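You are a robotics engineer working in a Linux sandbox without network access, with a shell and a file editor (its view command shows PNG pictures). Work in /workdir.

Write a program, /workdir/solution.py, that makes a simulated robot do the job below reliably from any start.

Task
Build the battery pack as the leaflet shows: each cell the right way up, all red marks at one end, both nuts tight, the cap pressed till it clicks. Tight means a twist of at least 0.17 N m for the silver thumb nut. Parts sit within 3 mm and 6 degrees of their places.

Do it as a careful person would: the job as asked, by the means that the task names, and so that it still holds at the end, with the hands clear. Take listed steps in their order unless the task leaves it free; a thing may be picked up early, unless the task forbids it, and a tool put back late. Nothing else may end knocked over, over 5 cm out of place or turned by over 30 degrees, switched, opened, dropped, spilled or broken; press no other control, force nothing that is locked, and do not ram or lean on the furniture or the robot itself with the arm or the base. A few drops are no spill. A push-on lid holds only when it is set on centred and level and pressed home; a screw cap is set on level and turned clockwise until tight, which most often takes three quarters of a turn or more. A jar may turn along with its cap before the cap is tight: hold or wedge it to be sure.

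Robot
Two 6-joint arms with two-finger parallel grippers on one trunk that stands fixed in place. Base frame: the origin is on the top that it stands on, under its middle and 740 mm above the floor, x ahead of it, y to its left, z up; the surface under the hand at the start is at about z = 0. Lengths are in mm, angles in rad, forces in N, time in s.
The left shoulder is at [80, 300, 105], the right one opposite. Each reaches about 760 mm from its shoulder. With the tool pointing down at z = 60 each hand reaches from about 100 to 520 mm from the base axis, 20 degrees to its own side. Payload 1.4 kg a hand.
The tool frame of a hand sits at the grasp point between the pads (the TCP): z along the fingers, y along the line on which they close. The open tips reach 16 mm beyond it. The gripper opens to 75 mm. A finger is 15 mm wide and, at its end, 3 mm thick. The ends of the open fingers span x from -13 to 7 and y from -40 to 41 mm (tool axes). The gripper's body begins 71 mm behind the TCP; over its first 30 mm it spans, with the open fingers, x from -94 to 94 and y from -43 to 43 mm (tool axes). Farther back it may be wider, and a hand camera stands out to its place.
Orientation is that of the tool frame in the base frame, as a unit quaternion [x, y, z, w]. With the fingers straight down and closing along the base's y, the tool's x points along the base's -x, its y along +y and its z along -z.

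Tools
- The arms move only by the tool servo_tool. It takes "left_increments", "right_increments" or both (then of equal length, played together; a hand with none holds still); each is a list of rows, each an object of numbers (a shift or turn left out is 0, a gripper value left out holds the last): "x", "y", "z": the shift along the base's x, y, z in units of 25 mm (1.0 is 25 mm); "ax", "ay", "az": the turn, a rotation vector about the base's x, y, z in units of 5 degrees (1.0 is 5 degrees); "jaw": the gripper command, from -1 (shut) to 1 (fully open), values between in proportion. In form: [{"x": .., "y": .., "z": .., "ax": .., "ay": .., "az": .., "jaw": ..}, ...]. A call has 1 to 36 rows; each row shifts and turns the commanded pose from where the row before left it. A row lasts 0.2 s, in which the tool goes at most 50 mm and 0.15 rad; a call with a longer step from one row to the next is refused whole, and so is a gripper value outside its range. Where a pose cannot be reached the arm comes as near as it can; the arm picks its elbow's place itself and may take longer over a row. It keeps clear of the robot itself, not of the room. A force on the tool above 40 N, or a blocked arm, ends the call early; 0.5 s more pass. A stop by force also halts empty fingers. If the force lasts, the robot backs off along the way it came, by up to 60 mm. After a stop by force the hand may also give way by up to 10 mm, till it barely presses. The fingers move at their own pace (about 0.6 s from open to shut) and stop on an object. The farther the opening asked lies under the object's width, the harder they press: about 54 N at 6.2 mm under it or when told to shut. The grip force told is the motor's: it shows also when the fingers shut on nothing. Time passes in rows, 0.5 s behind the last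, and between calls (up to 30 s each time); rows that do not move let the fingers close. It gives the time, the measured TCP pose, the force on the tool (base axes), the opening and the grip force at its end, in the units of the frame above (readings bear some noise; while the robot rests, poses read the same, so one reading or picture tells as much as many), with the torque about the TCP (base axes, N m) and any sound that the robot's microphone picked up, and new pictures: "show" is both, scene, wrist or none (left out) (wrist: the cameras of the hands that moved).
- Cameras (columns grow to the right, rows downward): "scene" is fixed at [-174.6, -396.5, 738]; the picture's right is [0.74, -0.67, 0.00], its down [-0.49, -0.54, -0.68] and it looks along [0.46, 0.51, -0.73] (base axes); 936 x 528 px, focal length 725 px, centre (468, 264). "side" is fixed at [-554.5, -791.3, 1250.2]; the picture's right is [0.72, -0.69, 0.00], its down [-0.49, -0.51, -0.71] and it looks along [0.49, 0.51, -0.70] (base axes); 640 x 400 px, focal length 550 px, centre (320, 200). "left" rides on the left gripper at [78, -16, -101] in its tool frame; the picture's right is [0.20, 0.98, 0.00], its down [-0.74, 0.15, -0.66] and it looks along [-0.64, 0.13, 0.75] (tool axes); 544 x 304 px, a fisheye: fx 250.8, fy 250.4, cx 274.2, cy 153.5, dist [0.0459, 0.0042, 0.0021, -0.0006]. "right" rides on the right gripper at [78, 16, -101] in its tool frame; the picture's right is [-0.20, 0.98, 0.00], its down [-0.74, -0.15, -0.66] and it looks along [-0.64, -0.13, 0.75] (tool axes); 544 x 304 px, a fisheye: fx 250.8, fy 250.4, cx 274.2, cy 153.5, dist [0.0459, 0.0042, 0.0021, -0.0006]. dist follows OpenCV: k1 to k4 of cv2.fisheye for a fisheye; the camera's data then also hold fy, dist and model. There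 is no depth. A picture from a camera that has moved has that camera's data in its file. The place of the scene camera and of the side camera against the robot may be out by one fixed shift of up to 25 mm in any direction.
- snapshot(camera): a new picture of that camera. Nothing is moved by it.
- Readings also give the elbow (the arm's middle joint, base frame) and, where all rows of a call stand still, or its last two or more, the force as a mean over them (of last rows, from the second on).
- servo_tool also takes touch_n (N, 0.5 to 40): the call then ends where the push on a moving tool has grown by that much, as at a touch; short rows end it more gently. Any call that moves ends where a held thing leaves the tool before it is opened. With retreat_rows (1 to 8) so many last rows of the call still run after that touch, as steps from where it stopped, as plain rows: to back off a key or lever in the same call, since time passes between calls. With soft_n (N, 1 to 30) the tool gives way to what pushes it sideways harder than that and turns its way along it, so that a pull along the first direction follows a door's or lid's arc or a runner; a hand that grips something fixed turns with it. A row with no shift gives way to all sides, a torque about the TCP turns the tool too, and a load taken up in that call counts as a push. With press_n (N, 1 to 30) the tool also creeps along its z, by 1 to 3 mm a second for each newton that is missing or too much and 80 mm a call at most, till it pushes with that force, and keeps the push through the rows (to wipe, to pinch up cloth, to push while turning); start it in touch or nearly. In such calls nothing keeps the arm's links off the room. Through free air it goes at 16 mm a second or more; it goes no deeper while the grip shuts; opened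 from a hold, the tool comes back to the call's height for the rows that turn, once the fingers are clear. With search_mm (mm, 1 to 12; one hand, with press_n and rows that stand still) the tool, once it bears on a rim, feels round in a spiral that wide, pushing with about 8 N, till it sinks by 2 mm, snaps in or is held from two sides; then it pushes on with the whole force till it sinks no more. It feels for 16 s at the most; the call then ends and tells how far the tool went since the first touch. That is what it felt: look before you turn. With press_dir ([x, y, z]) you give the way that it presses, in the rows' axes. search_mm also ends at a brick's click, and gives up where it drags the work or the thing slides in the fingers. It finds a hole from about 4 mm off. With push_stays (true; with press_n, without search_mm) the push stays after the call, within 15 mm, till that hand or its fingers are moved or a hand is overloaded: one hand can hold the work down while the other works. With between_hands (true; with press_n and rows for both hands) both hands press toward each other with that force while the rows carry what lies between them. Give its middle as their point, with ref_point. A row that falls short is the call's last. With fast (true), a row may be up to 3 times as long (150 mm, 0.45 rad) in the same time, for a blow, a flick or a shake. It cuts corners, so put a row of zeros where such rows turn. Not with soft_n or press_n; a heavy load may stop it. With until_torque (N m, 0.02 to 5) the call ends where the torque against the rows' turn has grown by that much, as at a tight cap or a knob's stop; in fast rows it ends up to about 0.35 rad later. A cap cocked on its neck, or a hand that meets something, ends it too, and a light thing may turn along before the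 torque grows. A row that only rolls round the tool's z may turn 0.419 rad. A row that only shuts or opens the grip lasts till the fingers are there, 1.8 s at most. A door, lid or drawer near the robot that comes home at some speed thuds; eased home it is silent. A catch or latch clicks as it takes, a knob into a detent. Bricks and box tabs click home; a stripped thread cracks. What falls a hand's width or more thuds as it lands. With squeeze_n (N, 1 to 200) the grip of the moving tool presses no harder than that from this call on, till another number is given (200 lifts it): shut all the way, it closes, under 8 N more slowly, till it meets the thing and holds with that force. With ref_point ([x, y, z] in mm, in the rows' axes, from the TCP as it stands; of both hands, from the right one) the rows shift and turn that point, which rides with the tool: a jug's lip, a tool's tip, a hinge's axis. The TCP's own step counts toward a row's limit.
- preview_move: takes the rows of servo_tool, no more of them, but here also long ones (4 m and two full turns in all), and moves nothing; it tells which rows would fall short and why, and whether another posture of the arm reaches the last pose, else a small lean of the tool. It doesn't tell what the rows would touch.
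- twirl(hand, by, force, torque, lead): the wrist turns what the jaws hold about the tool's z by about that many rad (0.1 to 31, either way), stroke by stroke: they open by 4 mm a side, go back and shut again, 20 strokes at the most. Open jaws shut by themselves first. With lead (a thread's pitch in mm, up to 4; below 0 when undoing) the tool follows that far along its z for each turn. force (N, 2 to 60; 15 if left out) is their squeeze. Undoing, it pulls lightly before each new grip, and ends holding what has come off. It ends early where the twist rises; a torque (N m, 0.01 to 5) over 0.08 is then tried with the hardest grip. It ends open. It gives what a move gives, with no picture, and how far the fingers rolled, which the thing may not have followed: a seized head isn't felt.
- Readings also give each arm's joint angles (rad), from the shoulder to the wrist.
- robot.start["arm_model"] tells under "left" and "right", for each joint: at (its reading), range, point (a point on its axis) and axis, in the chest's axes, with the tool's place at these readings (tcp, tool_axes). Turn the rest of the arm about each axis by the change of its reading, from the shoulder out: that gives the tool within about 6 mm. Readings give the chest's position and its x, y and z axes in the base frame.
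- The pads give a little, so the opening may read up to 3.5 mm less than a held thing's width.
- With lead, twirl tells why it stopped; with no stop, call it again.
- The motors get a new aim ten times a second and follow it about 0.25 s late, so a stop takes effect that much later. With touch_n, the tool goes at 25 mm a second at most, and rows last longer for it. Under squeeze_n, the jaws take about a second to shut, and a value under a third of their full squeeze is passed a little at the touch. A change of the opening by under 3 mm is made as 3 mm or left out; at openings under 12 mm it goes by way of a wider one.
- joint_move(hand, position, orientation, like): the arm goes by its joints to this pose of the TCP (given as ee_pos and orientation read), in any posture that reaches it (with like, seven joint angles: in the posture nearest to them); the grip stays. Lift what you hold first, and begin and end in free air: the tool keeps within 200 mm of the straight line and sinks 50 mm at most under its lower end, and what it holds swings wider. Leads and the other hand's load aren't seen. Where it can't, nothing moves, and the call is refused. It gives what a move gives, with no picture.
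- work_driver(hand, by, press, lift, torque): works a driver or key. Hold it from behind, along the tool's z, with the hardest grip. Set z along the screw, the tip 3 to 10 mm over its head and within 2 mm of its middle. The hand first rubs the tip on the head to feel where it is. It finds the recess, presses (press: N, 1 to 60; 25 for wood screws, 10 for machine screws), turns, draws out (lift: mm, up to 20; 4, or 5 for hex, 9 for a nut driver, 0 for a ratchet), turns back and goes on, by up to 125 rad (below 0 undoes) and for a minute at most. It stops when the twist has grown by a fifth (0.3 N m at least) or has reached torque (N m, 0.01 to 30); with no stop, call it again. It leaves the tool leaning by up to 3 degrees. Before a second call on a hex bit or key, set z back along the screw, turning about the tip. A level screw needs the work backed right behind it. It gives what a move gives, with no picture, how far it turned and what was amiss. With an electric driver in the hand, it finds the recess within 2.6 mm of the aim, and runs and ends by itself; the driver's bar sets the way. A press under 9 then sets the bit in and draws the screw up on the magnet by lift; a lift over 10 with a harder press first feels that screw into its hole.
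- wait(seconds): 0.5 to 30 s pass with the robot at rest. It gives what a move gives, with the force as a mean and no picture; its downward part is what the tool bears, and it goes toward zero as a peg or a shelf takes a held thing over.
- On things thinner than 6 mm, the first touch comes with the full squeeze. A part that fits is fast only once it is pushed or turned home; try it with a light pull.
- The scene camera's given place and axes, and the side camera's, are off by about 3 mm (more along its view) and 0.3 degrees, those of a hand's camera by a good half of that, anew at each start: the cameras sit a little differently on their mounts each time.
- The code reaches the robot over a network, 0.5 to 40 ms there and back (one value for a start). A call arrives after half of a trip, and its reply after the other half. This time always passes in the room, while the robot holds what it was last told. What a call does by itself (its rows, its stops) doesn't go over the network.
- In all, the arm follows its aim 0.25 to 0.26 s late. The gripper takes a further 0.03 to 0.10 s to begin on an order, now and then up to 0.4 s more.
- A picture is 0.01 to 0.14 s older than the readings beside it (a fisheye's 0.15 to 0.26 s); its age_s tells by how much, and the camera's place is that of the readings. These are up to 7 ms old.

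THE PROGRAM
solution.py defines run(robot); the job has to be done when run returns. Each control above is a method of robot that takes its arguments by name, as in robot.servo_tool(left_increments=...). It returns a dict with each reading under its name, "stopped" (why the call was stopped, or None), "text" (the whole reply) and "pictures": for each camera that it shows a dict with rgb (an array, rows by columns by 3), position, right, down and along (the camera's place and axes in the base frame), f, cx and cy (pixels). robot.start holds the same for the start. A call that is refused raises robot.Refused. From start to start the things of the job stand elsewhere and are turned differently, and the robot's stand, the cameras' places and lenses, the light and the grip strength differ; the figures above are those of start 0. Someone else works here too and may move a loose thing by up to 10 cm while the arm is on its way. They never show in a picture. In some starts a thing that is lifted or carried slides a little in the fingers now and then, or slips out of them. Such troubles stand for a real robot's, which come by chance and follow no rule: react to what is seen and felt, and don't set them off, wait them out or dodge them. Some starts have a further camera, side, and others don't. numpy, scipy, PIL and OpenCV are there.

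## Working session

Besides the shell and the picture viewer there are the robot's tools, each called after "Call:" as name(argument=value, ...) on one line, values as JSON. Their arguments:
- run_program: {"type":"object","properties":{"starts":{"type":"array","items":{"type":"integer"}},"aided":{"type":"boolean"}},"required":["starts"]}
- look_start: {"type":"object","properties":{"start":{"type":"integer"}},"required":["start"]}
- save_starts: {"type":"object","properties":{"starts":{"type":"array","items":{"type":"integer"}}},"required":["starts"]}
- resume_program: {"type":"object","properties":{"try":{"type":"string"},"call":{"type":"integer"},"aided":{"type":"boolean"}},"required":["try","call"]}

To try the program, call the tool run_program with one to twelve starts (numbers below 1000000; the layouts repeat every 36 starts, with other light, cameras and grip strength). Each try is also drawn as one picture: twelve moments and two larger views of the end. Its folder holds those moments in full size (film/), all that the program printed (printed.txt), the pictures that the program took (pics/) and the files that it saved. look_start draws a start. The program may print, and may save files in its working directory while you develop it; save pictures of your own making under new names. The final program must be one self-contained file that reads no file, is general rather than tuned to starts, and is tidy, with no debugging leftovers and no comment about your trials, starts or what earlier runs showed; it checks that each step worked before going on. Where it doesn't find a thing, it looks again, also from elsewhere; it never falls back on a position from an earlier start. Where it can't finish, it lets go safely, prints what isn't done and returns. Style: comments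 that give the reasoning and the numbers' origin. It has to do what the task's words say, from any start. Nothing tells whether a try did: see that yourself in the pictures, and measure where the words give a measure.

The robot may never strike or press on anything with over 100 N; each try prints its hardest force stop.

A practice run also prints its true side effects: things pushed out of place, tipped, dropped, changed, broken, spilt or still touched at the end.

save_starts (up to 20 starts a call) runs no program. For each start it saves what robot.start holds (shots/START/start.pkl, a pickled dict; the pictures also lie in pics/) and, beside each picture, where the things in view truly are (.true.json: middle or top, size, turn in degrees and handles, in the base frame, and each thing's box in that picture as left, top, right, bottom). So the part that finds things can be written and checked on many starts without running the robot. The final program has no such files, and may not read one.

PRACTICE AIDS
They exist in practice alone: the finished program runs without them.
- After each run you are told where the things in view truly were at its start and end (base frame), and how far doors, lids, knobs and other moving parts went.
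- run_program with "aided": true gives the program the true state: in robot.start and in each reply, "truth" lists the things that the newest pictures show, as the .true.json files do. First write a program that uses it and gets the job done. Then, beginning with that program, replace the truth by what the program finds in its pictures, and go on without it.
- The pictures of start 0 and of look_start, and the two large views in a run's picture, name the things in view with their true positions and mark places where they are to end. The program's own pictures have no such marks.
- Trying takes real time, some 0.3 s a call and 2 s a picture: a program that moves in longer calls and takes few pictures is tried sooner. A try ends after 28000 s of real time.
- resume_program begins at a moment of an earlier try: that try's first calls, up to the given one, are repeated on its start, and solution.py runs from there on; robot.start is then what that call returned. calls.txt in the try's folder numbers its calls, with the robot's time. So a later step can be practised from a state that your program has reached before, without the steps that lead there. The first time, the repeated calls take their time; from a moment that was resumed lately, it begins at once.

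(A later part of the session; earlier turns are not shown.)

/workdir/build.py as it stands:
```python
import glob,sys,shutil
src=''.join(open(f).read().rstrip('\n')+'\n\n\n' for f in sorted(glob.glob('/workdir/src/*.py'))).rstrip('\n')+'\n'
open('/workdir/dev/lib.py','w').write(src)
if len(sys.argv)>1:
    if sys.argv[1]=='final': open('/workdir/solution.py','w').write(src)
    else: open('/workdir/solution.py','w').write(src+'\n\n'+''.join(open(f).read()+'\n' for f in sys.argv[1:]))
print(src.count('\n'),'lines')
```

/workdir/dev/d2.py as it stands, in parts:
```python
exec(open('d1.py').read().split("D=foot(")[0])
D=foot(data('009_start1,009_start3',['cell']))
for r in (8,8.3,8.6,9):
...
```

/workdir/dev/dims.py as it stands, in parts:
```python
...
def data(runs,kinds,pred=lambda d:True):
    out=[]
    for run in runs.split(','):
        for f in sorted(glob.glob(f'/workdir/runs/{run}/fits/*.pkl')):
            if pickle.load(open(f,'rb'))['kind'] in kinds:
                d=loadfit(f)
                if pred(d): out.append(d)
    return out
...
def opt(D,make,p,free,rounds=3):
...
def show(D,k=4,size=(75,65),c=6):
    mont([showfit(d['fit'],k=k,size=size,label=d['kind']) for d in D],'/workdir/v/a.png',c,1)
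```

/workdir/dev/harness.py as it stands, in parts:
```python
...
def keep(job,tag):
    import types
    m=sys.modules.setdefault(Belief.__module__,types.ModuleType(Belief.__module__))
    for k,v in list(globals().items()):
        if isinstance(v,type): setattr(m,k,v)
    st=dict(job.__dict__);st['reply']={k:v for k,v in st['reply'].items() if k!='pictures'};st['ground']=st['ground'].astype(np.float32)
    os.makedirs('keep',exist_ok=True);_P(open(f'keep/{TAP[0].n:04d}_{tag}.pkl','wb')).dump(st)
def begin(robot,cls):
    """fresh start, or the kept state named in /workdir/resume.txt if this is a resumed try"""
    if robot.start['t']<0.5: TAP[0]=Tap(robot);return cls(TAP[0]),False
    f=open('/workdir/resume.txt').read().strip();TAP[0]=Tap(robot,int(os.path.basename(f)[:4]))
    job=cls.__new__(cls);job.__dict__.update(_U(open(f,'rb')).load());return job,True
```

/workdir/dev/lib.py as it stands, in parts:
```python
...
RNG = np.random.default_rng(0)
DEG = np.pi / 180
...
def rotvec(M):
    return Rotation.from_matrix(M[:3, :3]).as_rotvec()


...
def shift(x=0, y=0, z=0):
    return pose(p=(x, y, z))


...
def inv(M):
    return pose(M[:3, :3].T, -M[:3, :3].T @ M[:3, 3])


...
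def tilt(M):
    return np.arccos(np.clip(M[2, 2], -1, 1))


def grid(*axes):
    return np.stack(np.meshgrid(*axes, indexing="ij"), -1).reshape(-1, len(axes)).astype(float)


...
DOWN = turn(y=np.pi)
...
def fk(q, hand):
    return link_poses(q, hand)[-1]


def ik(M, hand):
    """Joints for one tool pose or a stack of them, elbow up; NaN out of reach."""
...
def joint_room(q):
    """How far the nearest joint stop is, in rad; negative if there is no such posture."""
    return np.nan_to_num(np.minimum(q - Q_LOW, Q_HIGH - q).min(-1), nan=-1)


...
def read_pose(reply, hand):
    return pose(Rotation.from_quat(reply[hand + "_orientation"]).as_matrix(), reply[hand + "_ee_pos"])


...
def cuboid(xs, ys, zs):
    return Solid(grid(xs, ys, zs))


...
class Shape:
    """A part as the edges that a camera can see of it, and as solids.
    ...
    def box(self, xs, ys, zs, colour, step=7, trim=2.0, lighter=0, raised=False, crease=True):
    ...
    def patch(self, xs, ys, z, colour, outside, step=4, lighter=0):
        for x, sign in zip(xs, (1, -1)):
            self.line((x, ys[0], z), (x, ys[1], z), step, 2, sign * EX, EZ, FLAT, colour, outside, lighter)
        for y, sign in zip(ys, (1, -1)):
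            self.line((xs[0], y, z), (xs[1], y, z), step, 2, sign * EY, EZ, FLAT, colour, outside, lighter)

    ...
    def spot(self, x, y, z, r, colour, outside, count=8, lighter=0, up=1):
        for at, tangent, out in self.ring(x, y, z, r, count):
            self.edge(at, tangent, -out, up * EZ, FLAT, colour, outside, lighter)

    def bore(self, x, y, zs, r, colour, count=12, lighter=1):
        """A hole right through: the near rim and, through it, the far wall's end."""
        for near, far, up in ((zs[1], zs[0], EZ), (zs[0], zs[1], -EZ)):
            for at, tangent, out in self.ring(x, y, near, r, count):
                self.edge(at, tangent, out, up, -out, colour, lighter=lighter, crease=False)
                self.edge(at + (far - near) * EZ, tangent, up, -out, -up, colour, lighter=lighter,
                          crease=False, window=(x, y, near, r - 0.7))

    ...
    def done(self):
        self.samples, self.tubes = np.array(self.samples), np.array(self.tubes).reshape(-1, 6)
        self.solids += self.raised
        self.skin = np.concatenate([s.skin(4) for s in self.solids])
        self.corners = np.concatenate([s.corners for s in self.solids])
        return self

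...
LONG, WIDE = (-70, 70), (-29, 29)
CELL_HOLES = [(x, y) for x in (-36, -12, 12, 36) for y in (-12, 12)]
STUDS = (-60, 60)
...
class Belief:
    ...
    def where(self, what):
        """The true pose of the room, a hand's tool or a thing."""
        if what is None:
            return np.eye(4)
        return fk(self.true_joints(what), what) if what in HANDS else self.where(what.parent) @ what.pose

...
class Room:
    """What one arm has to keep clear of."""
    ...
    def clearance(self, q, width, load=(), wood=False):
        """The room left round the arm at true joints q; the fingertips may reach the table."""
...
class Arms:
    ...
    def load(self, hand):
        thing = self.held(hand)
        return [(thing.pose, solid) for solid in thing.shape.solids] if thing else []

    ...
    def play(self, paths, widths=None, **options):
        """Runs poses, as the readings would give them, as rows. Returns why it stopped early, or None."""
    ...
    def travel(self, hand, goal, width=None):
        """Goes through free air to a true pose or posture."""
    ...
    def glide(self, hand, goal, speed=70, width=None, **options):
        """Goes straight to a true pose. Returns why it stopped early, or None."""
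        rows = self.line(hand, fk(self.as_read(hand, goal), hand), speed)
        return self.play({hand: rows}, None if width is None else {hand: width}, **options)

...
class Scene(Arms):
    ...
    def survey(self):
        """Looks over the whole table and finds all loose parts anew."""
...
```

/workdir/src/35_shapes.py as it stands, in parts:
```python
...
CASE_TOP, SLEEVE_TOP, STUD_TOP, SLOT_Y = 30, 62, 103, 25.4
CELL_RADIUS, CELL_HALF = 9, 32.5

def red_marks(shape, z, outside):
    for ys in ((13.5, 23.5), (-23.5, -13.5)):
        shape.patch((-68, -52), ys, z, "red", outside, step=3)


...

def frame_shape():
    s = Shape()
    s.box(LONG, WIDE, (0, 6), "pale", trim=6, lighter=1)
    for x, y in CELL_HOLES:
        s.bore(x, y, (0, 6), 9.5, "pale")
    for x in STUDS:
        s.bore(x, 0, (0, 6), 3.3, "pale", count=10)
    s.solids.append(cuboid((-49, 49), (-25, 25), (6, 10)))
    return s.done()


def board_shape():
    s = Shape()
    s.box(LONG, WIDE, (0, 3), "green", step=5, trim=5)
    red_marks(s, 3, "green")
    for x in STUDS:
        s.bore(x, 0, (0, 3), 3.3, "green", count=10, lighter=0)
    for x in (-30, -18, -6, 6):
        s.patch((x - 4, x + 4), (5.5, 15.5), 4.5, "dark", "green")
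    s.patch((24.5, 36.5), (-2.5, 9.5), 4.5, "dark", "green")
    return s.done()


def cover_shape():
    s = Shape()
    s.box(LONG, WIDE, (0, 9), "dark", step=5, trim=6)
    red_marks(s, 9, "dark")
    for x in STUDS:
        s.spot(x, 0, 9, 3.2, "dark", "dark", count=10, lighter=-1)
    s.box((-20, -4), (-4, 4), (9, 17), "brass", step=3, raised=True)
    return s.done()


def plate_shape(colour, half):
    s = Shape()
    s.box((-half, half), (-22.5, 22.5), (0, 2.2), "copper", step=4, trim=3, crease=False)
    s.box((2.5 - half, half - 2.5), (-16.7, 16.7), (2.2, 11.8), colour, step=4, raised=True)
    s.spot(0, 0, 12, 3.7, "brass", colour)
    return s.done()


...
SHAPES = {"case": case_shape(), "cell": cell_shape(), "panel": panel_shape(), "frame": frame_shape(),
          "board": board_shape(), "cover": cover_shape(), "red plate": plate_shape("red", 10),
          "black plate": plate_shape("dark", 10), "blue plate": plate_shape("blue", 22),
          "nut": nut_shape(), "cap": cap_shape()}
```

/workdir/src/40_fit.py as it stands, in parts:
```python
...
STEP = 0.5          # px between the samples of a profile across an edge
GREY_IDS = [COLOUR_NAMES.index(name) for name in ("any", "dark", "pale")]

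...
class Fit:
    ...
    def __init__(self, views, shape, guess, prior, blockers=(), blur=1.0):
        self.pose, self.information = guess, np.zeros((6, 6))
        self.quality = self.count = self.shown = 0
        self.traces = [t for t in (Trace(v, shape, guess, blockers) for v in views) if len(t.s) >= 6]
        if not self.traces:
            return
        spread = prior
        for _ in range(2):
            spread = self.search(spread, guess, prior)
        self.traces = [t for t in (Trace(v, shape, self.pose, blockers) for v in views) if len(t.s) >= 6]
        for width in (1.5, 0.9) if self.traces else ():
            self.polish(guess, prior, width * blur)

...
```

View /workdir/v/a.png

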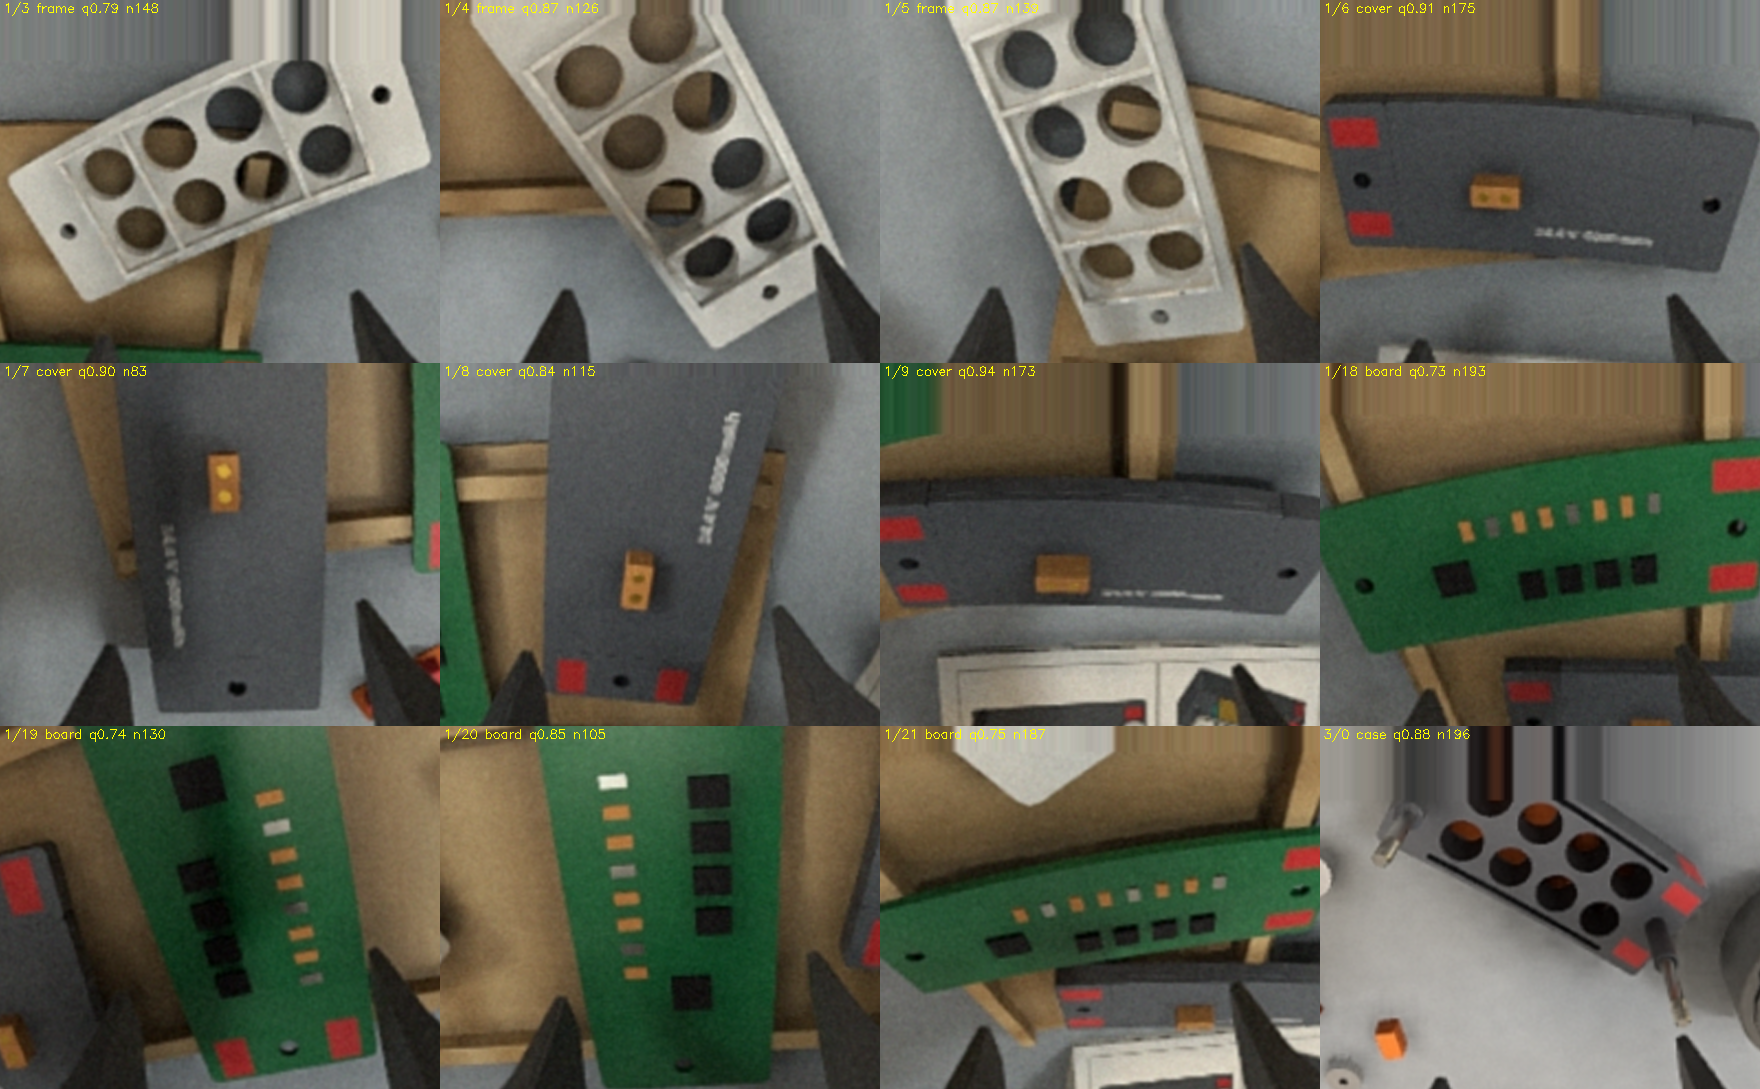

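```bash
cd /workdir; cat > dev/d3.py <<'E'
from dims import *
R='009_start1,009_start3'
def marks(s,z,o,p):
    for sg in(1,-1): s.patch((p['mx0'],p['mx1']),sorted((sg*p['my0'],sg*p['my1'])),z,'red',o,step=3)
M=dict(mx0=-68,mx1=-52,my0=13.5,my1=23.5)
def board(k,p):
    s = Shape();t=p['t']
    s.box(LONG, WIDE, (0, t), "green", step=5, trim=5,crease=False);marks(s,t,'green',p)
    for x in STUDS: s.bore(x, 0, (0, t), p['r'], "green", count=10, lighter=0)
    for i in range(4):
        x=p['x0']+i*p['dx']/4;s.patch((x - p['w'], x + p['w']), (p['y0'], p['y1']), t+p['z'], "dark", "green",step=3)
    s.patch((p['bx']-p['bw'], p['bx']+p['bw']), (p['by']-p['bw'], p['by']+p['bw']), t+p['z'], "dark", "green",step=3)
    return s.done()
D=data(R,['board']);A=D
for t in(2.5,4.5): opt(D,board,dict(t=t,r=3.3,x0=-30,dx=48,w=4,y0=5.5,y1=15.5,z=.5,bx=30.5,by=3.5,bw=6,**M),'x0 y0 y1 dx w bx by bw t r z mx0 mx1 my0 my1'.split())
def cover(k,p):
    s = Shape();t=p['t']
    s.box(LONG, WIDE, (0, t), "dark", step=5, trim=6);marks(s,t,'dark',p)
    for x in STUDS: s.spot(x, 0, t, p['r'], "dark", "dark", count=10, lighter=-1)
    s.box((p['x']-p['w'], p['x']+p['w']), (-p['v'], p['v']), (t, t+p['h']), "brass", step=2.5, raised=True)
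    return s.done()
D=data(R,['cover']);A=A+D;opt(D,cover,dict(t=9,r=3.2,x=-12,w=8,v=4,h=8,**M),'x w v h t r mx0 mx1 my0 my1'.split())
def frame(k,p):
    s = Shape();t=p['t']
    s.box(LONG, WIDE, (0, t), "pale", trim=6, lighter=1)
    for x, y in CELL_HOLES: s.bore(x, y, (0, t), p['R'], "pale")
    for x in STUDS: s.bore(x, 0, (0, t), p['r'], "pale", count=10)
    return s.done()
D=data(R,['frame']);A=A+D;opt(D,frame,dict(t=6,R=9.5,r=3.3),'t R r'.split())
show(A[::2],2.2,(200,165),4)
E
cd dev; time python3 d3.py | grep -v start
```

```text
0.671 {'t': 3.5, 'r': 3.3, 'x0': -30, 'dx': 48, 'w': 4, 'y0': 5.5, 'y1': 16.5, 'z': 1.5, 'bx': 29.5, 'by': 4.5, 'bw': 6, 'mx0': -68, 'mx1': -52, 'my0': 13.5, 'my1': 23.5}
0.694 {'t': 3.5, 'r': 3.3, 'x0': -30, 'dx': 48.5, 'w': 4.5, 'y0': 5.5, 'y1': 16.5, 'z': 1.5, 'bx': 30.0, 'by': 4.0, 'bw': 6, 'mx0': -68, 'mx1': -52, 'my0': 13.5, 'my1': 23.5}
0.712 {'t': 3.5, 'r': 3.3, 'x0': -30.25, 'dx': 48.25, 'w': 4.5, 'y0': 5.75, 'y1': 16.25, 'z': 1.5, 'bx': 30.0, 'by': 4.0, 'bw': 6, 'mx0': -68, 'mx1': -52, 'my0': 13.5, 'my1': 23.25}
[0.82, 0.79, 0.94, 0.78, 0.96, 0.91, 0.89, 0.82]
0.673 {'t': 3.5, 'r': 3.3, 'x0': -30, 'dx': 48, 'w': 4, 'y0': 5.5, 'y1': 16.5, 'z': 1.5, 'bx': 29.5, 'by': 4.5, 'bw': 6, 'mx0': -68, 'mx1': -52, 'my0': 13.5, 'my1': 23.5}
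0.694 {'t': 3.5, 'r': 3.3, 'x0': -30, 'dx': 48.5, 'w': 4.5, 'y0': 5.5, 'y1': 16.5, 'z': 1.5, 'bx': 30.0, 'by': 4.0, 'bw': 6, 'mx0': -68, 'mx1': -52, 'my0': 13.5, 'my1': 23.5}
0.715 {'t': 3.5, 'r': 3.3, 'x0': -30.25, 'dx': 48.25, 'w': 4.5, 'y0': 5.75, 'y1': 16.25, 'z': 1.25, 'bx': 30.0, 'by': 4.0, 'bw': 6.25, 'mx0': -68, 'mx1': -52, 'my0': 13.5, 'my1': 23.25}
[0.86, 0.78, 0.97, 0.76, 0.98, 0.9, 0.9, 0.82]
0.727 {'t': 9, 'r': 3.2, 'x': -12, 'w': 8, 'v': 4, 'h': 8, 'mx0': -68, 'mx1': -52, 'my0': 13.5, 'my1': 23.5}
0.73 {'t': 9, 'r': 3.2, 'x': -12, 'w': 8, 'v': 4, 'h': 8.5, 'mx0': -68, 'mx1': -52, 'my0': 13.5, 'my1': 23.5}
0.751 {'t': 9, 'r': 3.2, 'x': -11.75, 'w': 7.75, 'v': 3.75, 'h': 8.5, 'mx0': -68, 'mx1': -52, 'my0': 13.5, 'my1': 23.5}
[0.91, 0.92, 0.84, 0.94, 0.9, 0.9, 0.79, 0.9]
0.707 {'t': 5, 'R': 9.5, 'r': 3.3}
0.712 {'t': 5.5, 'R': 9.5, 'r': 3.3}
0.716 {'t': 5.25, 'R': 9.5, 'r': 3.3}
[0.82, 0.87, 0.87, 0.88]
real	0m20.629s
user	0m21.148s
sys	0m0.132s
```

View /workdir/v/a.png

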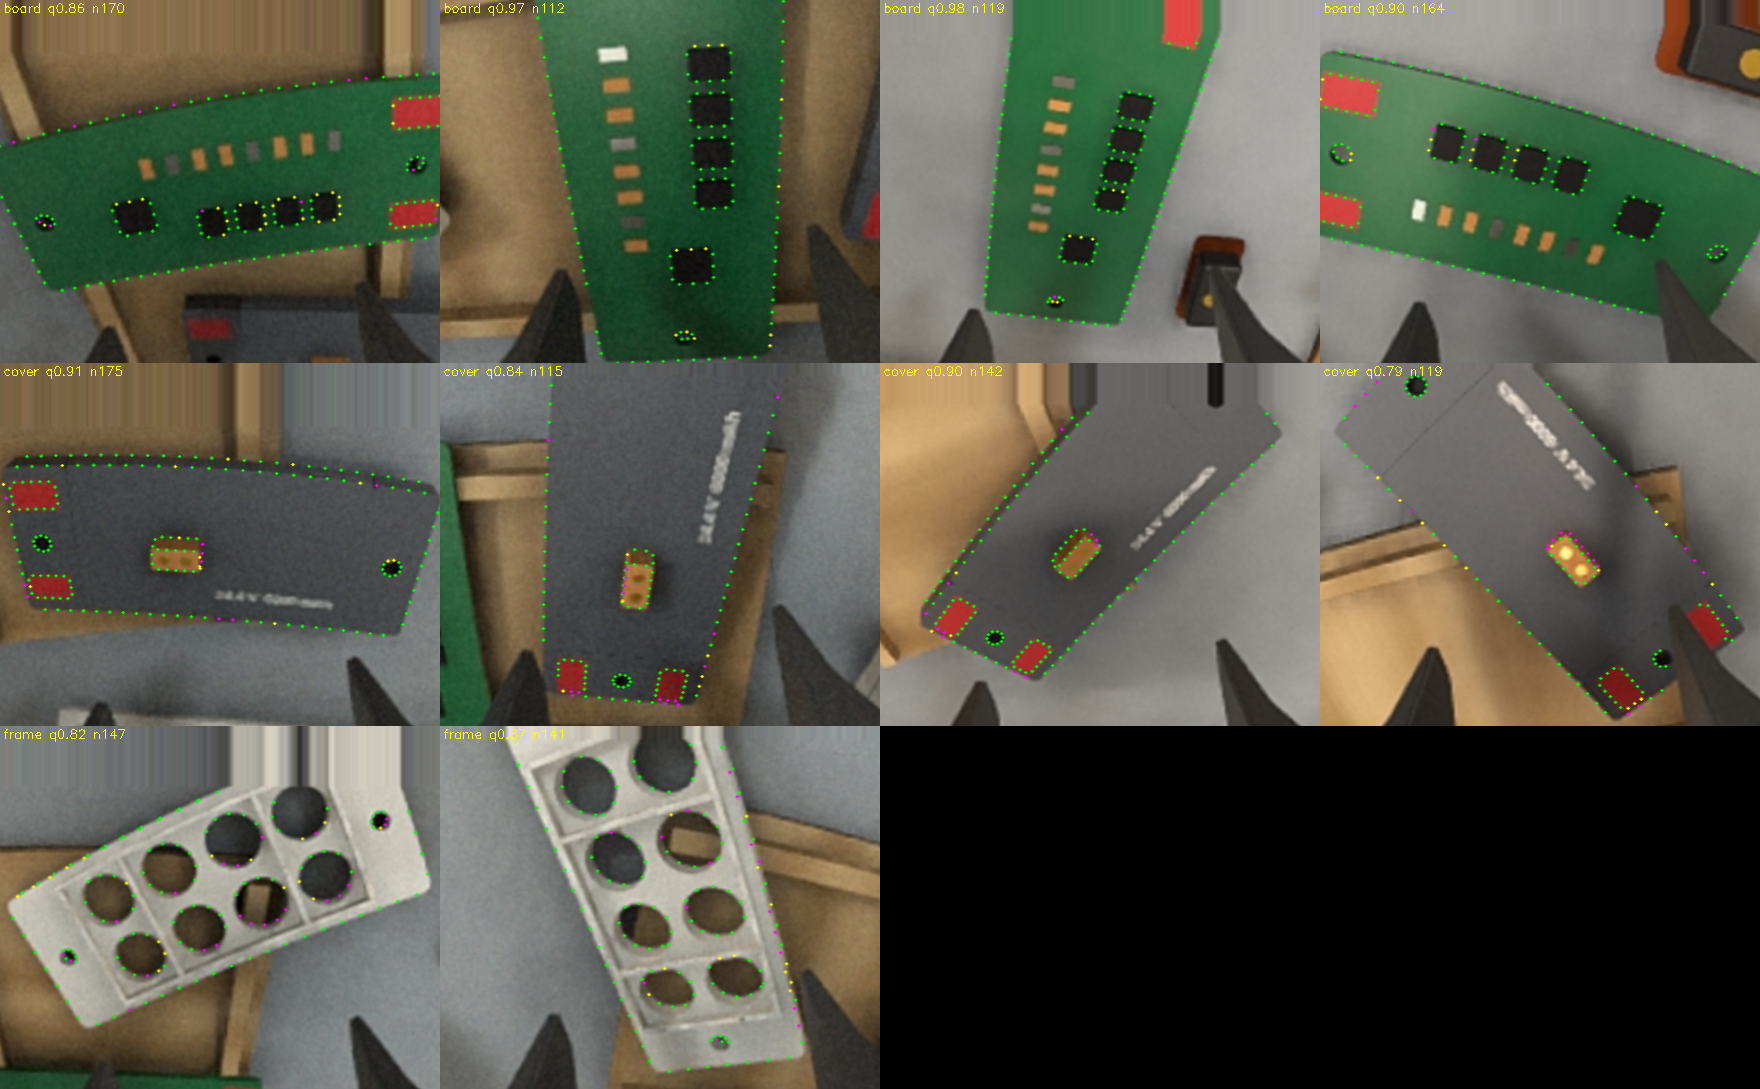

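```bash
cd /workdir; python3 - <<'E'
p='src/35_shapes.py';s=open(p).read()
a=s.index('def frame_shape');b=s.index('def plate_shape')
s=s[:a]+'''def frame_shape():
    s = Shape()
    s.box(LONG, WIDE, (0, 5.3), "pale", trim=6, lighter=1)
    for x, y in CELL_HOLES:
        s.bore(x, y, (0, 5.3), 9.5, "pale")
    for x in STUDS:
        s.bore(x, 0, (0, 5.3), 3.3, "pale", count=10)
    s.solids.append(cuboid((-49, 49), (-25, 25), (5.3, 10)))
    return s.done()


def board_shape():
    s = Shape()
    s.box(LONG, WIDE, (0, 3.5), "green", step=5, trim=5, crease=False)
    red_marks(s, 3.5, "green")
    for x in STUDS:
        s.bore(x, 0, (0, 3.5), 3.3, "green", count=10, lighter=0)
    for x in (-30, -18, -6, 6):
        s.patch((x - 4.5, x + 4.5), (5.7, 16.3), 5, "dark", "green", step=3)
    s.patch((24, 36), (-2, 10), 5, "dark", "green", step=3)
    return s.done()


def cover_shape():
    s = Shape()
    s.box(LONG, WIDE, (0, 9), "dark", step=5, trim=6)
    red_marks(s, 9, "dark")
    for x in STUDS:
        s.spot(x, 0, 9, 3.2, "dark", "dark", count=10, lighter=-1)
    s.box((PLUG_X - 7.8, PLUG_X + 7.8), (-3.8, 3.8), (9, 17.5), "brass", step=2.5, raised=True)
    return s.done()


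'''+s[b:]
s=s.replace("CELL_RADIUS, CELL_HALF = 9, 32.5","CELL_RADIUS, CELL_HALF, PLUG_X = 9, 32.5, -12")
open(p,'w').write(s)
p='src/40_fit.py';s=open(p).read()
s=s.replace('''GREY_IDS = [''','''RACK = cuboid((-50, 50), (-50, 50), (0, 18))        # hides the foot of a standing cell or panel
GREY_IDS = [''')
s=s.replace('''        self.quality = self.count = self.shown = 0
''','''        self.quality = self.count = self.shown = 0
        if shape in (SHAPES["cell"], SHAPES["panel"]) and tilt(guess) < 0.5:
            blockers = list(blockers) + [(shift(*guess[:2, 3]), RACK)]
''')
open(p,'w').write(s)
E
ls runs/009_start1/keep; head -20 runs/009_start1/calls.txt | cut -c1-150; head -16 runs/009_start1/trace.txt | cut -c1-200
cat > dev/x2.py <<'E'
def run(robot):
    job,res=begin(robot,Scene)
    if not res: job.survey();keep(job,'survey')
    b=job.belief;hand='left';L=[]
    print([(t.kind[:3],np.round(b.where(t)[:2,3]).tolist()) for t in b.things])
    # free spot
    best=None
    for x,y in grid(range(200,400,20),range(100,460,20)):
        G=shift(x,y,17)@DOWN;q=ik(G,hand)
        if joint_room(q)<.1: continue
        c=min(Room(job,hand).clearance(q,10),Room(job,hand).clearance(q,10,wood=True))
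        if best is None or c>best[0]: best=(c,G)
        if c>15: break
    G=best[1];print(best[0],G[:3,3]);job.travel(hand,shift(z=70)@G,0)
    q0=ik(job.aims[hand],hand);q=q0.copy()
    def go(M,**k):
        job.play({hand:[M]},**k);r=job.reply;L.append((ik(M,hand),b.joints[hand].copy(),np.array(r[hand+'_contact_force']),np.array(r[hand+'_moment']),M,read_pose(r,hand)))
    for i in range(50):
        q=q0+.8*(q-q0)+RNG.normal(0,.3,6)*DEG*np.array([1,1,1,2,2,2]);go(fk(q,hand))
    job.glide(hand,shift(z=14)@G);M=job.aims[hand]
    for z in list(range(0,-37,-3))+list(range(-33,4,3)): go(shift(z=z)@M)
    pickle.dump(L,open('L.pkl','wb'))
    job.glide(hand,shift(z=60)@G)
E
python3 build.py dev/harness.py dev/x2.py; echo /workdir/runs/009_start1/keep/$(ls runs/009_start1/keep) > resume.txt
```

```text
0023_survey.pkl
1 1.8 s servo_tool
2 6.9 s servo_tool
3 7.6 s servo_tool
4 9.4 s servo_tool
5 10.1 s servo_tool
6 12.2 s servo_tool
7 13.0 s servo_tool
8 16.9 s servo_tool
9 17.6 s servo_tool
10 19.4 s servo_tool
11 20.1 s servo_tool
12 27.9 s servo_tool
13 29.3 s servo_tool
14 30.0 s servo_tool
15 32.1 s servo_tool
16 32.9 s servo_tool
17 34.6 s servo_tool
18 35.3 s servo_tool
19 37.5 s servo_tool
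20 38.2 s servo_tool
1 t1.8 survey>both n5  l[387.7, 296.7, 215.7] F[6, 0, 5] w0.0 r[387.2, -297.9, 215.5] F[2, 0, 2] w0.0  
2 t6.9 survey>both n23  l[417.1, 218.8, 238.4] F[0, 0, 0] w0.0 r[434.4, -378.6, 238.9] F[-2, 0, -1] w0.0  
3 t7.6 survey>look n1 {'show': 'wrist'} l[417.0, 218.7, 238.4] F[0, 0, 0] w0.0 r[434.4, -378.5, 238.9] F[0, 0, 1] w0.0  
4 t9.4 survey>both n6  l[338.0, 320.1, 231.9] F[2, 1, 2] w0.0 r[353.0, -268.4, 232.4] F[0, 1, 2] w0.0  
5 t10.1 survey>look n1 {'show': 'wrist'} l[338.0, 320.6, 231.6] F[2, 0, 0] w0.0 r[353.0, -268.5, 232.4] F[1, -1, 0] w0.0  
6 t12.2 survey>both n8  l[344.7, 529.6, 237.4] F[1, 4, 3] w0.0 r[351.8, -53.2, 239.9] F[0, -5, -2] w0.0  
7 t13.0 survey>look n1 {'show': 'wrist'} l[344.3, 530.4, 237.2] F[1, 0, 0] w0.0 r[351.9, -53.3, 240.0] F[0, -2, -1] w0.0  
8 t16.9 survey>both n17  l[255.9, 100.3, 232.6] F[1, 0, 1] w0.0 r[271.6, -503.0, 232.6] F[2, 0, 3] w0.0  
9 t17.6 survey>look n1 {'show': 'wrist'} l[255.9, 100.3, 232.6] F[1, 0, 1] w0.0 r[271.7, -502.9, 232.5] F[1, 0, 0] w0.0  
10 t19.4 survey>both n6  l[216.1, -30.9, 238.4] F[-1, 0, -1] w0.0 r[228.6, -642.3, 239.3] F[-3, 2, -2] w0.0  
11 t20.1 survey>look n1 {'show': 'wrist'} l[216.1, -30.9, 238.4] F[0, 0, -1] w0.0 r[228.8, -642.1, 239.4] F[-1, 1, 0] w0.0  
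12 t27.9 survey>both n36  l[347.5, 61.2, 228.3] F[1, 0, 2] w0.0 r[337.3, -523.6, 226.3] F[-2, 5, -4] w0.0  
13 t29.3 survey>both n4  l[352.7, 54.1, 238.2] F[2, -6, 1] w0.0 r[343.4, -530.6, 237.0] F[-1, 0, 0] w0.0  
14 t30.0 survey>look n1 {'show': 'wrist'} l[352.0, 53.4, 238.0] F[0, -1, 0] w0.0 r[343.4, -530.5, 237.0] F[0, -1, 0] w0.0  
15 t32.1 survey>both n8  l[352.4, 266.7, 232.7] F[0, -2, 1] w0.0 r[338.3, -321.1, 232.5] F[2, -2, 2] w0.0  
16 t32.9 survey>look n1 {'show': 'wrist'} l[351.9, 267.2, 232.5] F[0, -2, 0] w0.0 r[338.3, -321.4, 232.4] F[0, -1, 1] w0.0  
1425 lines
```

Call:
resume_program(try="009_start1", call=23)

```text
start 1: the program ran to its end; ended at 105 s after 79 calls; force stops 0; side effects: none; picture: runs/010_start1/film.png
truly, at the start (base frame, mm): cell case middle [349.0, 21.0, 51.0], turned -170.0 degrees; teal cell middle [226.0, 343.0, 33.0], turned -61.0 degrees; teal cell middle [335.0, 249.0, 39.0], turned -79.0 degrees; teal cell middle [244.0, 260.0, 15.0], turned -97.0 degrees; teal cell middle [239.0, 216.0, 15.0], turned -97.0 degrees; teal cell middle [344.0, 205.0, 39.0], turned -79.0 degrees; teal cell middle [353.0, 161.0, 39.0], turned -79.0 degrees; teal cell middle [232.0, 169.0, 15.0], turned -97.0 degrees; teal cell middle [227.0, 126.0, 15.0], turned -97.0 degrees; yellow side panel middle [434.0, 235.0, 31.0], turned -102.0 degrees; yellow side panel middle [473.0, 227.0, 31.0], turned -102.0 degrees; white cell frame middle [221.0, -210.0, 16.0], turned -47.0 degrees; red contact plate middle [346.0, -87.0, 6.0], turned 131.0 degrees; blue bridge plate middle [124.0, 6.0, 6.0], turned -178.0 degrees; black contact plate middle [480.0, -4.0, 6.0], turned 71.0 degrees; green balance board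 middle [350.0, -221.0, 18.0], turned -77.0 degrees
truly, at the end (base frame, mm): cell case middle [349.0, 21.0, 51.0], turned -170.0 degrees; teal cell middle [226.0, 343.0, 33.0], turned -61.0 degrees; teal cell middle [335.0, 249.0, 39.0], turned -79.0 degrees; teal cell middle [244.0, 260.0, 15.0], turned -97.0 degrees; teal cell middle [239.0, 216.0, 15.0], turned -97.0 degrees; teal cell middle [344.0, 205.0, 39.0], turned -79.0 degrees; teal cell middle [353.0, 161.0, 39.0], turned -79.0 degrees; teal cell middle [232.0, 169.0, 15.0], turned -97.0 degrees; teal cell middle [227.0, 126.0, 15.0], turned -97.0 degrees; yellow side panel middle [434.0, 235.0, 31.0], turned -102.0 degrees; yellow side panel middle [473.0, 227.0, 31.0], turned -102.0 degrees; white cell frame middle [221.0, -210.0, 16.0], turned -47.0 degrees; red contact plate middle [346.0, -87.0, 6.0], turned 131.0 degrees; blue bridge plate middle [124.0, 6.0, 6.0], turned -178.0 degrees; black contact plate middle [480.0, -4.0, 6.0], turned 71.0 degrees; green balance board middle [350.0, -221.0, 18.0], turned -77.0 degrees
[('cas', [338.0, 25.0]), ('nut', [195.0, 26.0]), ('fra', [212.0, -207.0]), ('cov', [414.0, -156.0]), ('nut', [199.0, -93.0]), ('cap', [136.0, -47.0]), ('cel', [213.0, 346.0]), ('cel', [221.0, 171.0]), ('cel', [226.0, 219.0]), ('cel', [216.0, 130.0]), ('pan', [461.0, 232.0]), ('boa', [341.0, -217.0]), ('cel', [232.0, 263.0]), ('pan', [421.0, 241.0]), ('red', [336.0, -83.0]), ('bla', [468.0, 1.0]), ('cel', [323.0, 253.0]), ('cel', [342.0, 166.0]), ('cel', [332.0, 209.0]), ('blu', [113.0, 9.0])]
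16.48400906277341 [200. 420.  17.]
```

```bash
cd /workdir/dev; cat plot.py; python3 - <<'E'
from draw import *
L=pickle.load(open('../runs/010_start1/L.pkl','rb'))
C=np.array([l[0] for l in L])/DEG;R=np.array([l[1] for l in L])/DEG
print(C[0])
for j in range(6):
    c,r=C[:50,j],R[:50,j];best=(9,)
    for d in np.arange(0,1.2,.02):
      for b in np.arange(-1.5,1.5,.02):
        p=np.clip(r[:-1],c[1:]+b-d,c[1:]+b+d);e=np.std(p-r[1:])+abs(np.mean(p-r[1:]))
        if e<best[0]: best=(e,d,b)
    print(j,'lag mean/sd',np.mean(r-c).round(2),np.std(r-c).round(2),'play fit err,d,bias',np.round(best,3),'corr lag1',np.corrcoef((r-c)[1:],(r-c)[:-1])[0,1].round(2))
print(np.c_[np.diff(C[:16,:3],axis=0),np.diff(R[:16,:3],axis=0),(R-C)[1:16]].round(2))
for l in L[50:]: print(l[4][:3,3].round(1),(l[5]-l[4])[:3,3].round(1),(rotvec(l[5]@inv(l[4]))/DEG).round(1),l[2],l[3],((l[1]-l[0])/DEG).round(1))
E
```

```text
import cv2,numpy as np
def plot(series,w=400,h=240,title='',line=False):
    im=np.full((h,w,3),255,np.uint8);X=np.concatenate([np.asarray(s[0],float) for s in series]);Y=np.concatenate([np.asarray(s[1],float) for s in series])
    x0,x1,y0,y1=X.min(),X.max()+1e-9,Y.min(),Y.max()+1e-9
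    f=lambda x,y:(int(10+(x-x0)/(x1-x0)*(w-20)),int(h-10-(y-y0)/(y1-y0)*(h-30)))
    cv2.line(im,f(x0,0),f(x1,0),(200,200,200));cv2.line(im,f(0,y0),f(0,y1),(200,200,200))
    for s,c in zip(series,[(255,0,0),(0,0,255),(0,150,0),(0,0,0),(200,0,200),(0,160,255)]*3):
        P=[f(x,y) for x,y in zip(*s)]
        for i,p in enumerate(P):
            cv2.circle(im,p,2,c,-1)
            if line and i: cv2.line(im,P[i-1],p,c)
    cv2.putText(im,f'{title} x{x0:.2f}..{x1:.2f} y{y0:.2f}..{y1:.2f}',(3,12),0,.4,(0,0,0));return im
[ 32.8  -10.68  32.23  65.02  -0.4   28.8 ]
0 lag mean/sd -0.02 0.13 play fit err,d,bias [ 0.11  0.1  -0.02] corr lag1 0.3
1 lag mean/sd 0.04 0.14 play fit err,d,bias [0.12 0.1  0.04] corr lag1 0.16
2 lag mean/sd 0.07 0.17 play fit err,d,bias [0.1  0.14 0.08] corr lag1 0.51
3 lag mean/sd -0.04 0.18 play fit err,d,bias [ 0.13  0.12 -0.04] corr lag1 0.3
4 lag mean/sd 0.01 0.17 play fit err,d,bias [0.13 0.14 0.02] corr lag1 0.13
5 lag mean/sd -0.03 0.18 play fit err,d,bias [ 0.17  0.06 -0.02] corr lag1 0.06
[[ 0.11 -0.04 -0.3  -0.08 -0.11  0.01 -0.21  0.11  0.17 -0.04  0.09 -0.21]
 [-0.16 -0.07  0.66  0.19 -0.11  0.3   0.15  0.07 -0.19  0.06 -0.    0.22]
 [ 0.52  0.29  0.3   0.3   0.01  0.34 -0.08 -0.21 -0.15 -0.03 -0.19 -0.03]
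 [ 0.11 -0.09 -0.52  0.1   0.22 -0.23 -0.08  0.09  0.14  0.01  0.26  0.13]
 [-0.16 -0.34  0.21 -0.12 -0.51  0.11 -0.04 -0.08  0.04 -0.21  0.07  0.07]
 [-0.21  0.46  0.09 -0.09  0.4  -0.01  0.09 -0.14 -0.05  0.12  0.1   0.07]
 [ 0.3  -0.06 -0.12  0.01 -0.    0.02 -0.21 -0.08  0.09 -0.26  0.42 -0.33]
 [-0.23  0.14 -0.21  0.06  0.1  -0.04  0.08 -0.11  0.26  0.08  0.16 -0.1 ]
 [ 0.2  -0.21  0.08 -0.05  0.    0.01 -0.16  0.1   0.19  0.07  0.14 -0.53]
 [-0.04  0.67 -0.22  0.16  0.47 -0.19  0.04 -0.11  0.22 -0.16 -0.06 -0.29]
 [-0.07 -0.33 -0.2  -0.1  -0.28 -0.1   0.01 -0.07  0.32 -0.2  -0.19  0.31]
 [-0.25  0.11 -0.05 -0.07  0.09 -0.02  0.19 -0.09  0.36 -0.26 -0.28  0.08]
 [-0.15 -0.42 -0.1  -0.19 -0.1  -0.5   0.14  0.22 -0.04  0.26 -0.21 -0.2 ]
 [-0.35 -0.39 -0.4  -0.55 -0.44 -0.27 -0.06  0.17  0.09  0.3   0.16  0.05]
 [ 0.48 -0.06  0.47  0.41 -0.01  0.04 -0.13  0.22 -0.34  0.49 -0.27 -0.02]]
[212.6 423.3  31. ] [0.1 0.7 0.6] [ 0.2  0.2 -0.1] [0.  0.8 0. ] [ 0.04  0.05 -0.03] [-0.1  0.1 -0.2  0.1  0.3  0.1]
[212.6 423.3  28. ] [0.7 0.8 0.7] [ 0.2  0.3 -0.2] [-1.3 -0.1  0.6] [ 0.03  0.02 -0.01] [-0.2  0.2 -0.3  0.2  0.3  0.1]
[212.6 423.3  25. ] [0.4 1.2 0.5] [ 0.2  0.2 -0.1] [-0.1  0.3  1.4] [ 0.02  0.04 -0.03] [-0.1  0.2 -0.2  0.1  0.3 -0. ]
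[212.6 423.3  22. ] [0.1 0.5 0.3] [ 0.2  0.3 -0.2] [-0.4  0.4  0.6] [0.01 0.05 0.  ] [-0.1  0.1 -0.2  0.1  0.3 -0. ]
[212.6 423.3  19. ] [0.1 0.9 0.5] [ 0.2  0.2 -0.2] [1.  1.2 0.7] [0.07 0.01 0.02] [-0.1  0.1 -0.2  0.1  0.3  0.1]
[212.6 423.3  16. ] [0.1 0.8 1. ] [ 0.2  0.3 -0.1] [-0.5  0.3  0.8] [ 0.04  0.05 -0.01] [-0.1  0.1 -0.3  0.3  0.3  0.1]
[212.6 423.3  13. ] [0.1 1.  3.5] [ 0.2  0.2 -0.1] [0.4 0.1 4.2] [-0.03  0.03  0.01] [-0.  -0.3 -0.6  0.9  0.3  0.1]
[212.6 423.3  10. ] [0.3 0.8 6.3] [ 0.2  0.2 -0.2] [0.5 0.1 6.7] [-0.03  0.02 -0.03] [-0.1 -0.5 -1.   1.6  0.3 -0. ]
[212.6 423.3   7. ] [0.3 0.7 9.1] [ 0.3  0.2 -0.2] [0.3 0.  9.3] [-0.1   0.09 -0.03] [-0.2 -0.9 -1.4  2.3  0.3 -0. ]
[212.6 423.3   4. ] [ 0.3  0.4 11.9] [ 0.3  0.3 -0.2] [ 0.1 -0.6 12.6] [-0.05  0.05  0.01] [-0.2 -1.3 -1.9  3.1  0.3 -0. ]
[212.6 423.3   1. ] [ 0.3  0.4 14.7] [ 0.3  0.3 -0.2] [-0.5 -0.1 17. ] [-0.09  0.13 -0.01] [-0.2 -1.6 -2.2  3.8  0.3 -0. ]
[212.6 423.3  -2. ] [ 0.3  0.5 17.6] [ 0.3  0.3 -0.2] [ 0.9 -0.3 18.2] [-0.12  0.17 -0.03] [-0.2 -2.  -2.6  4.7  0.4 -0. ]
[212.6 423.3  -5. ] [-0.   0.9 20.4] [ 0.4  0.3 -0.1] [ 0.3 -0.7 20.4] [-0.18  0.22 -0.02] [-0.1 -2.3 -3.1  5.4  0.5 -0.1]
[212.6 423.3  -2. ] [ 0.3  0.5 17.6] [ 0.4  0.3 -0.2] [ 0.5 -0.9 16. ] [-0.14  0.15 -0.06] [-0.3 -2.  -2.6  4.7  0.5 -0.1]
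[212.6 423.3   1. ] [-0.   0.7 14.7] [ 0.4  0.3 -0.1] [ 0.9 -0.9 14.9] [-0.15  0.18  0.05] [-0.2 -1.6 -2.2  3.8  0.5 -0.1]
[212.6 423.3   4. ] [ 0.1  0.7 11.9] [ 0.4  0.3 -0.1] [ 0.8 -0.4 12.7] [-0.09  0.11  0.03] [-0.2 -1.3 -1.9  3.1  0.5 -0.1]
[212.6 423.3   7. ] [0.1 0.7 9.1] [ 0.4  0.3 -0.1] [0.4 0.  9.8] [-0.08  0.13 -0.01] [-0.2 -0.9 -1.4  2.3  0.5 -0.2]
[212.6 423.3  10. ] [0.1 0.6 6.4] [ 0.4  0.3 -0.1] [-0.4 -0.2  5.7] [-0.09  0.05 -0.02] [-0.2 -0.6 -1.   1.6  0.5 -0.2]
[212.6 423.3  13. ] [-0.2  0.6  3.6] [ 0.4  0.3 -0.1] [0.7 0.2 0.6] [-0.02  0.02 -0.04] [-0.3 -0.3 -0.5  0.9  0.5 -0.2]
[212.6 423.3  16. ] [-0.7  0.9  0.7] [0.4 0.3 0. ] [-2.3 -2.8 -0.4] [0.07 0.02 0.07] [-0.1  0.2 -0.2  0.2  0.5 -0.1]
[212.6 423.3  19. ] [-0.8  0.3 -1.1] [0.1 0.4 0.1] [ 1.6  0.5 -1.2] [ 0.04 -0.03  0.01] [-0.1  0.3  0.1 -0.1  0.3 -0.1]
[212.6 423.3  22. ] [-1.2  0.2 -1.8] [0.2 0.4 0. ] [ 0.1  0.1 -0.5] [0.03 0.   0.01] [ 0.   0.3  0.2 -0.3  0.3 -0.1]
[212.6 423.3  25. ] [-0.7  0.5 -2. ] [0.2 0.3 0. ] [-0.4 -0.8 -0.6] [0.02 0.02 0.  ] [-0.1  0.4  0.2 -0.3  0.3 -0.1]
[212.6 423.3  28. ] [-1.2  0.3 -2. ] [0.1 0.4 0. ] [ 0.3 -0.7 -0.4] [ 0.03  0.   -0.01] [ 0.   0.3  0.2 -0.3  0.3 -0. ]
[212.6 423.3  31. ] [-0.7  0.5 -1.8] [ 0.2  0.4 -0.1] [ 0.5 -0.6 -0.1] [0.03 0.03 0.02] [-0.1  0.4  0.2 -0.3  0.3 -0.1]
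[212.6 423.3  34. ] [-0.9  0.7 -1.2] [0.1 0.4 0. ] [-0.7 -0.7 -0.7] [0.06 0.   0.01] [ 0.   0.2  0.1 -0.2  0.3 -0. ]
```

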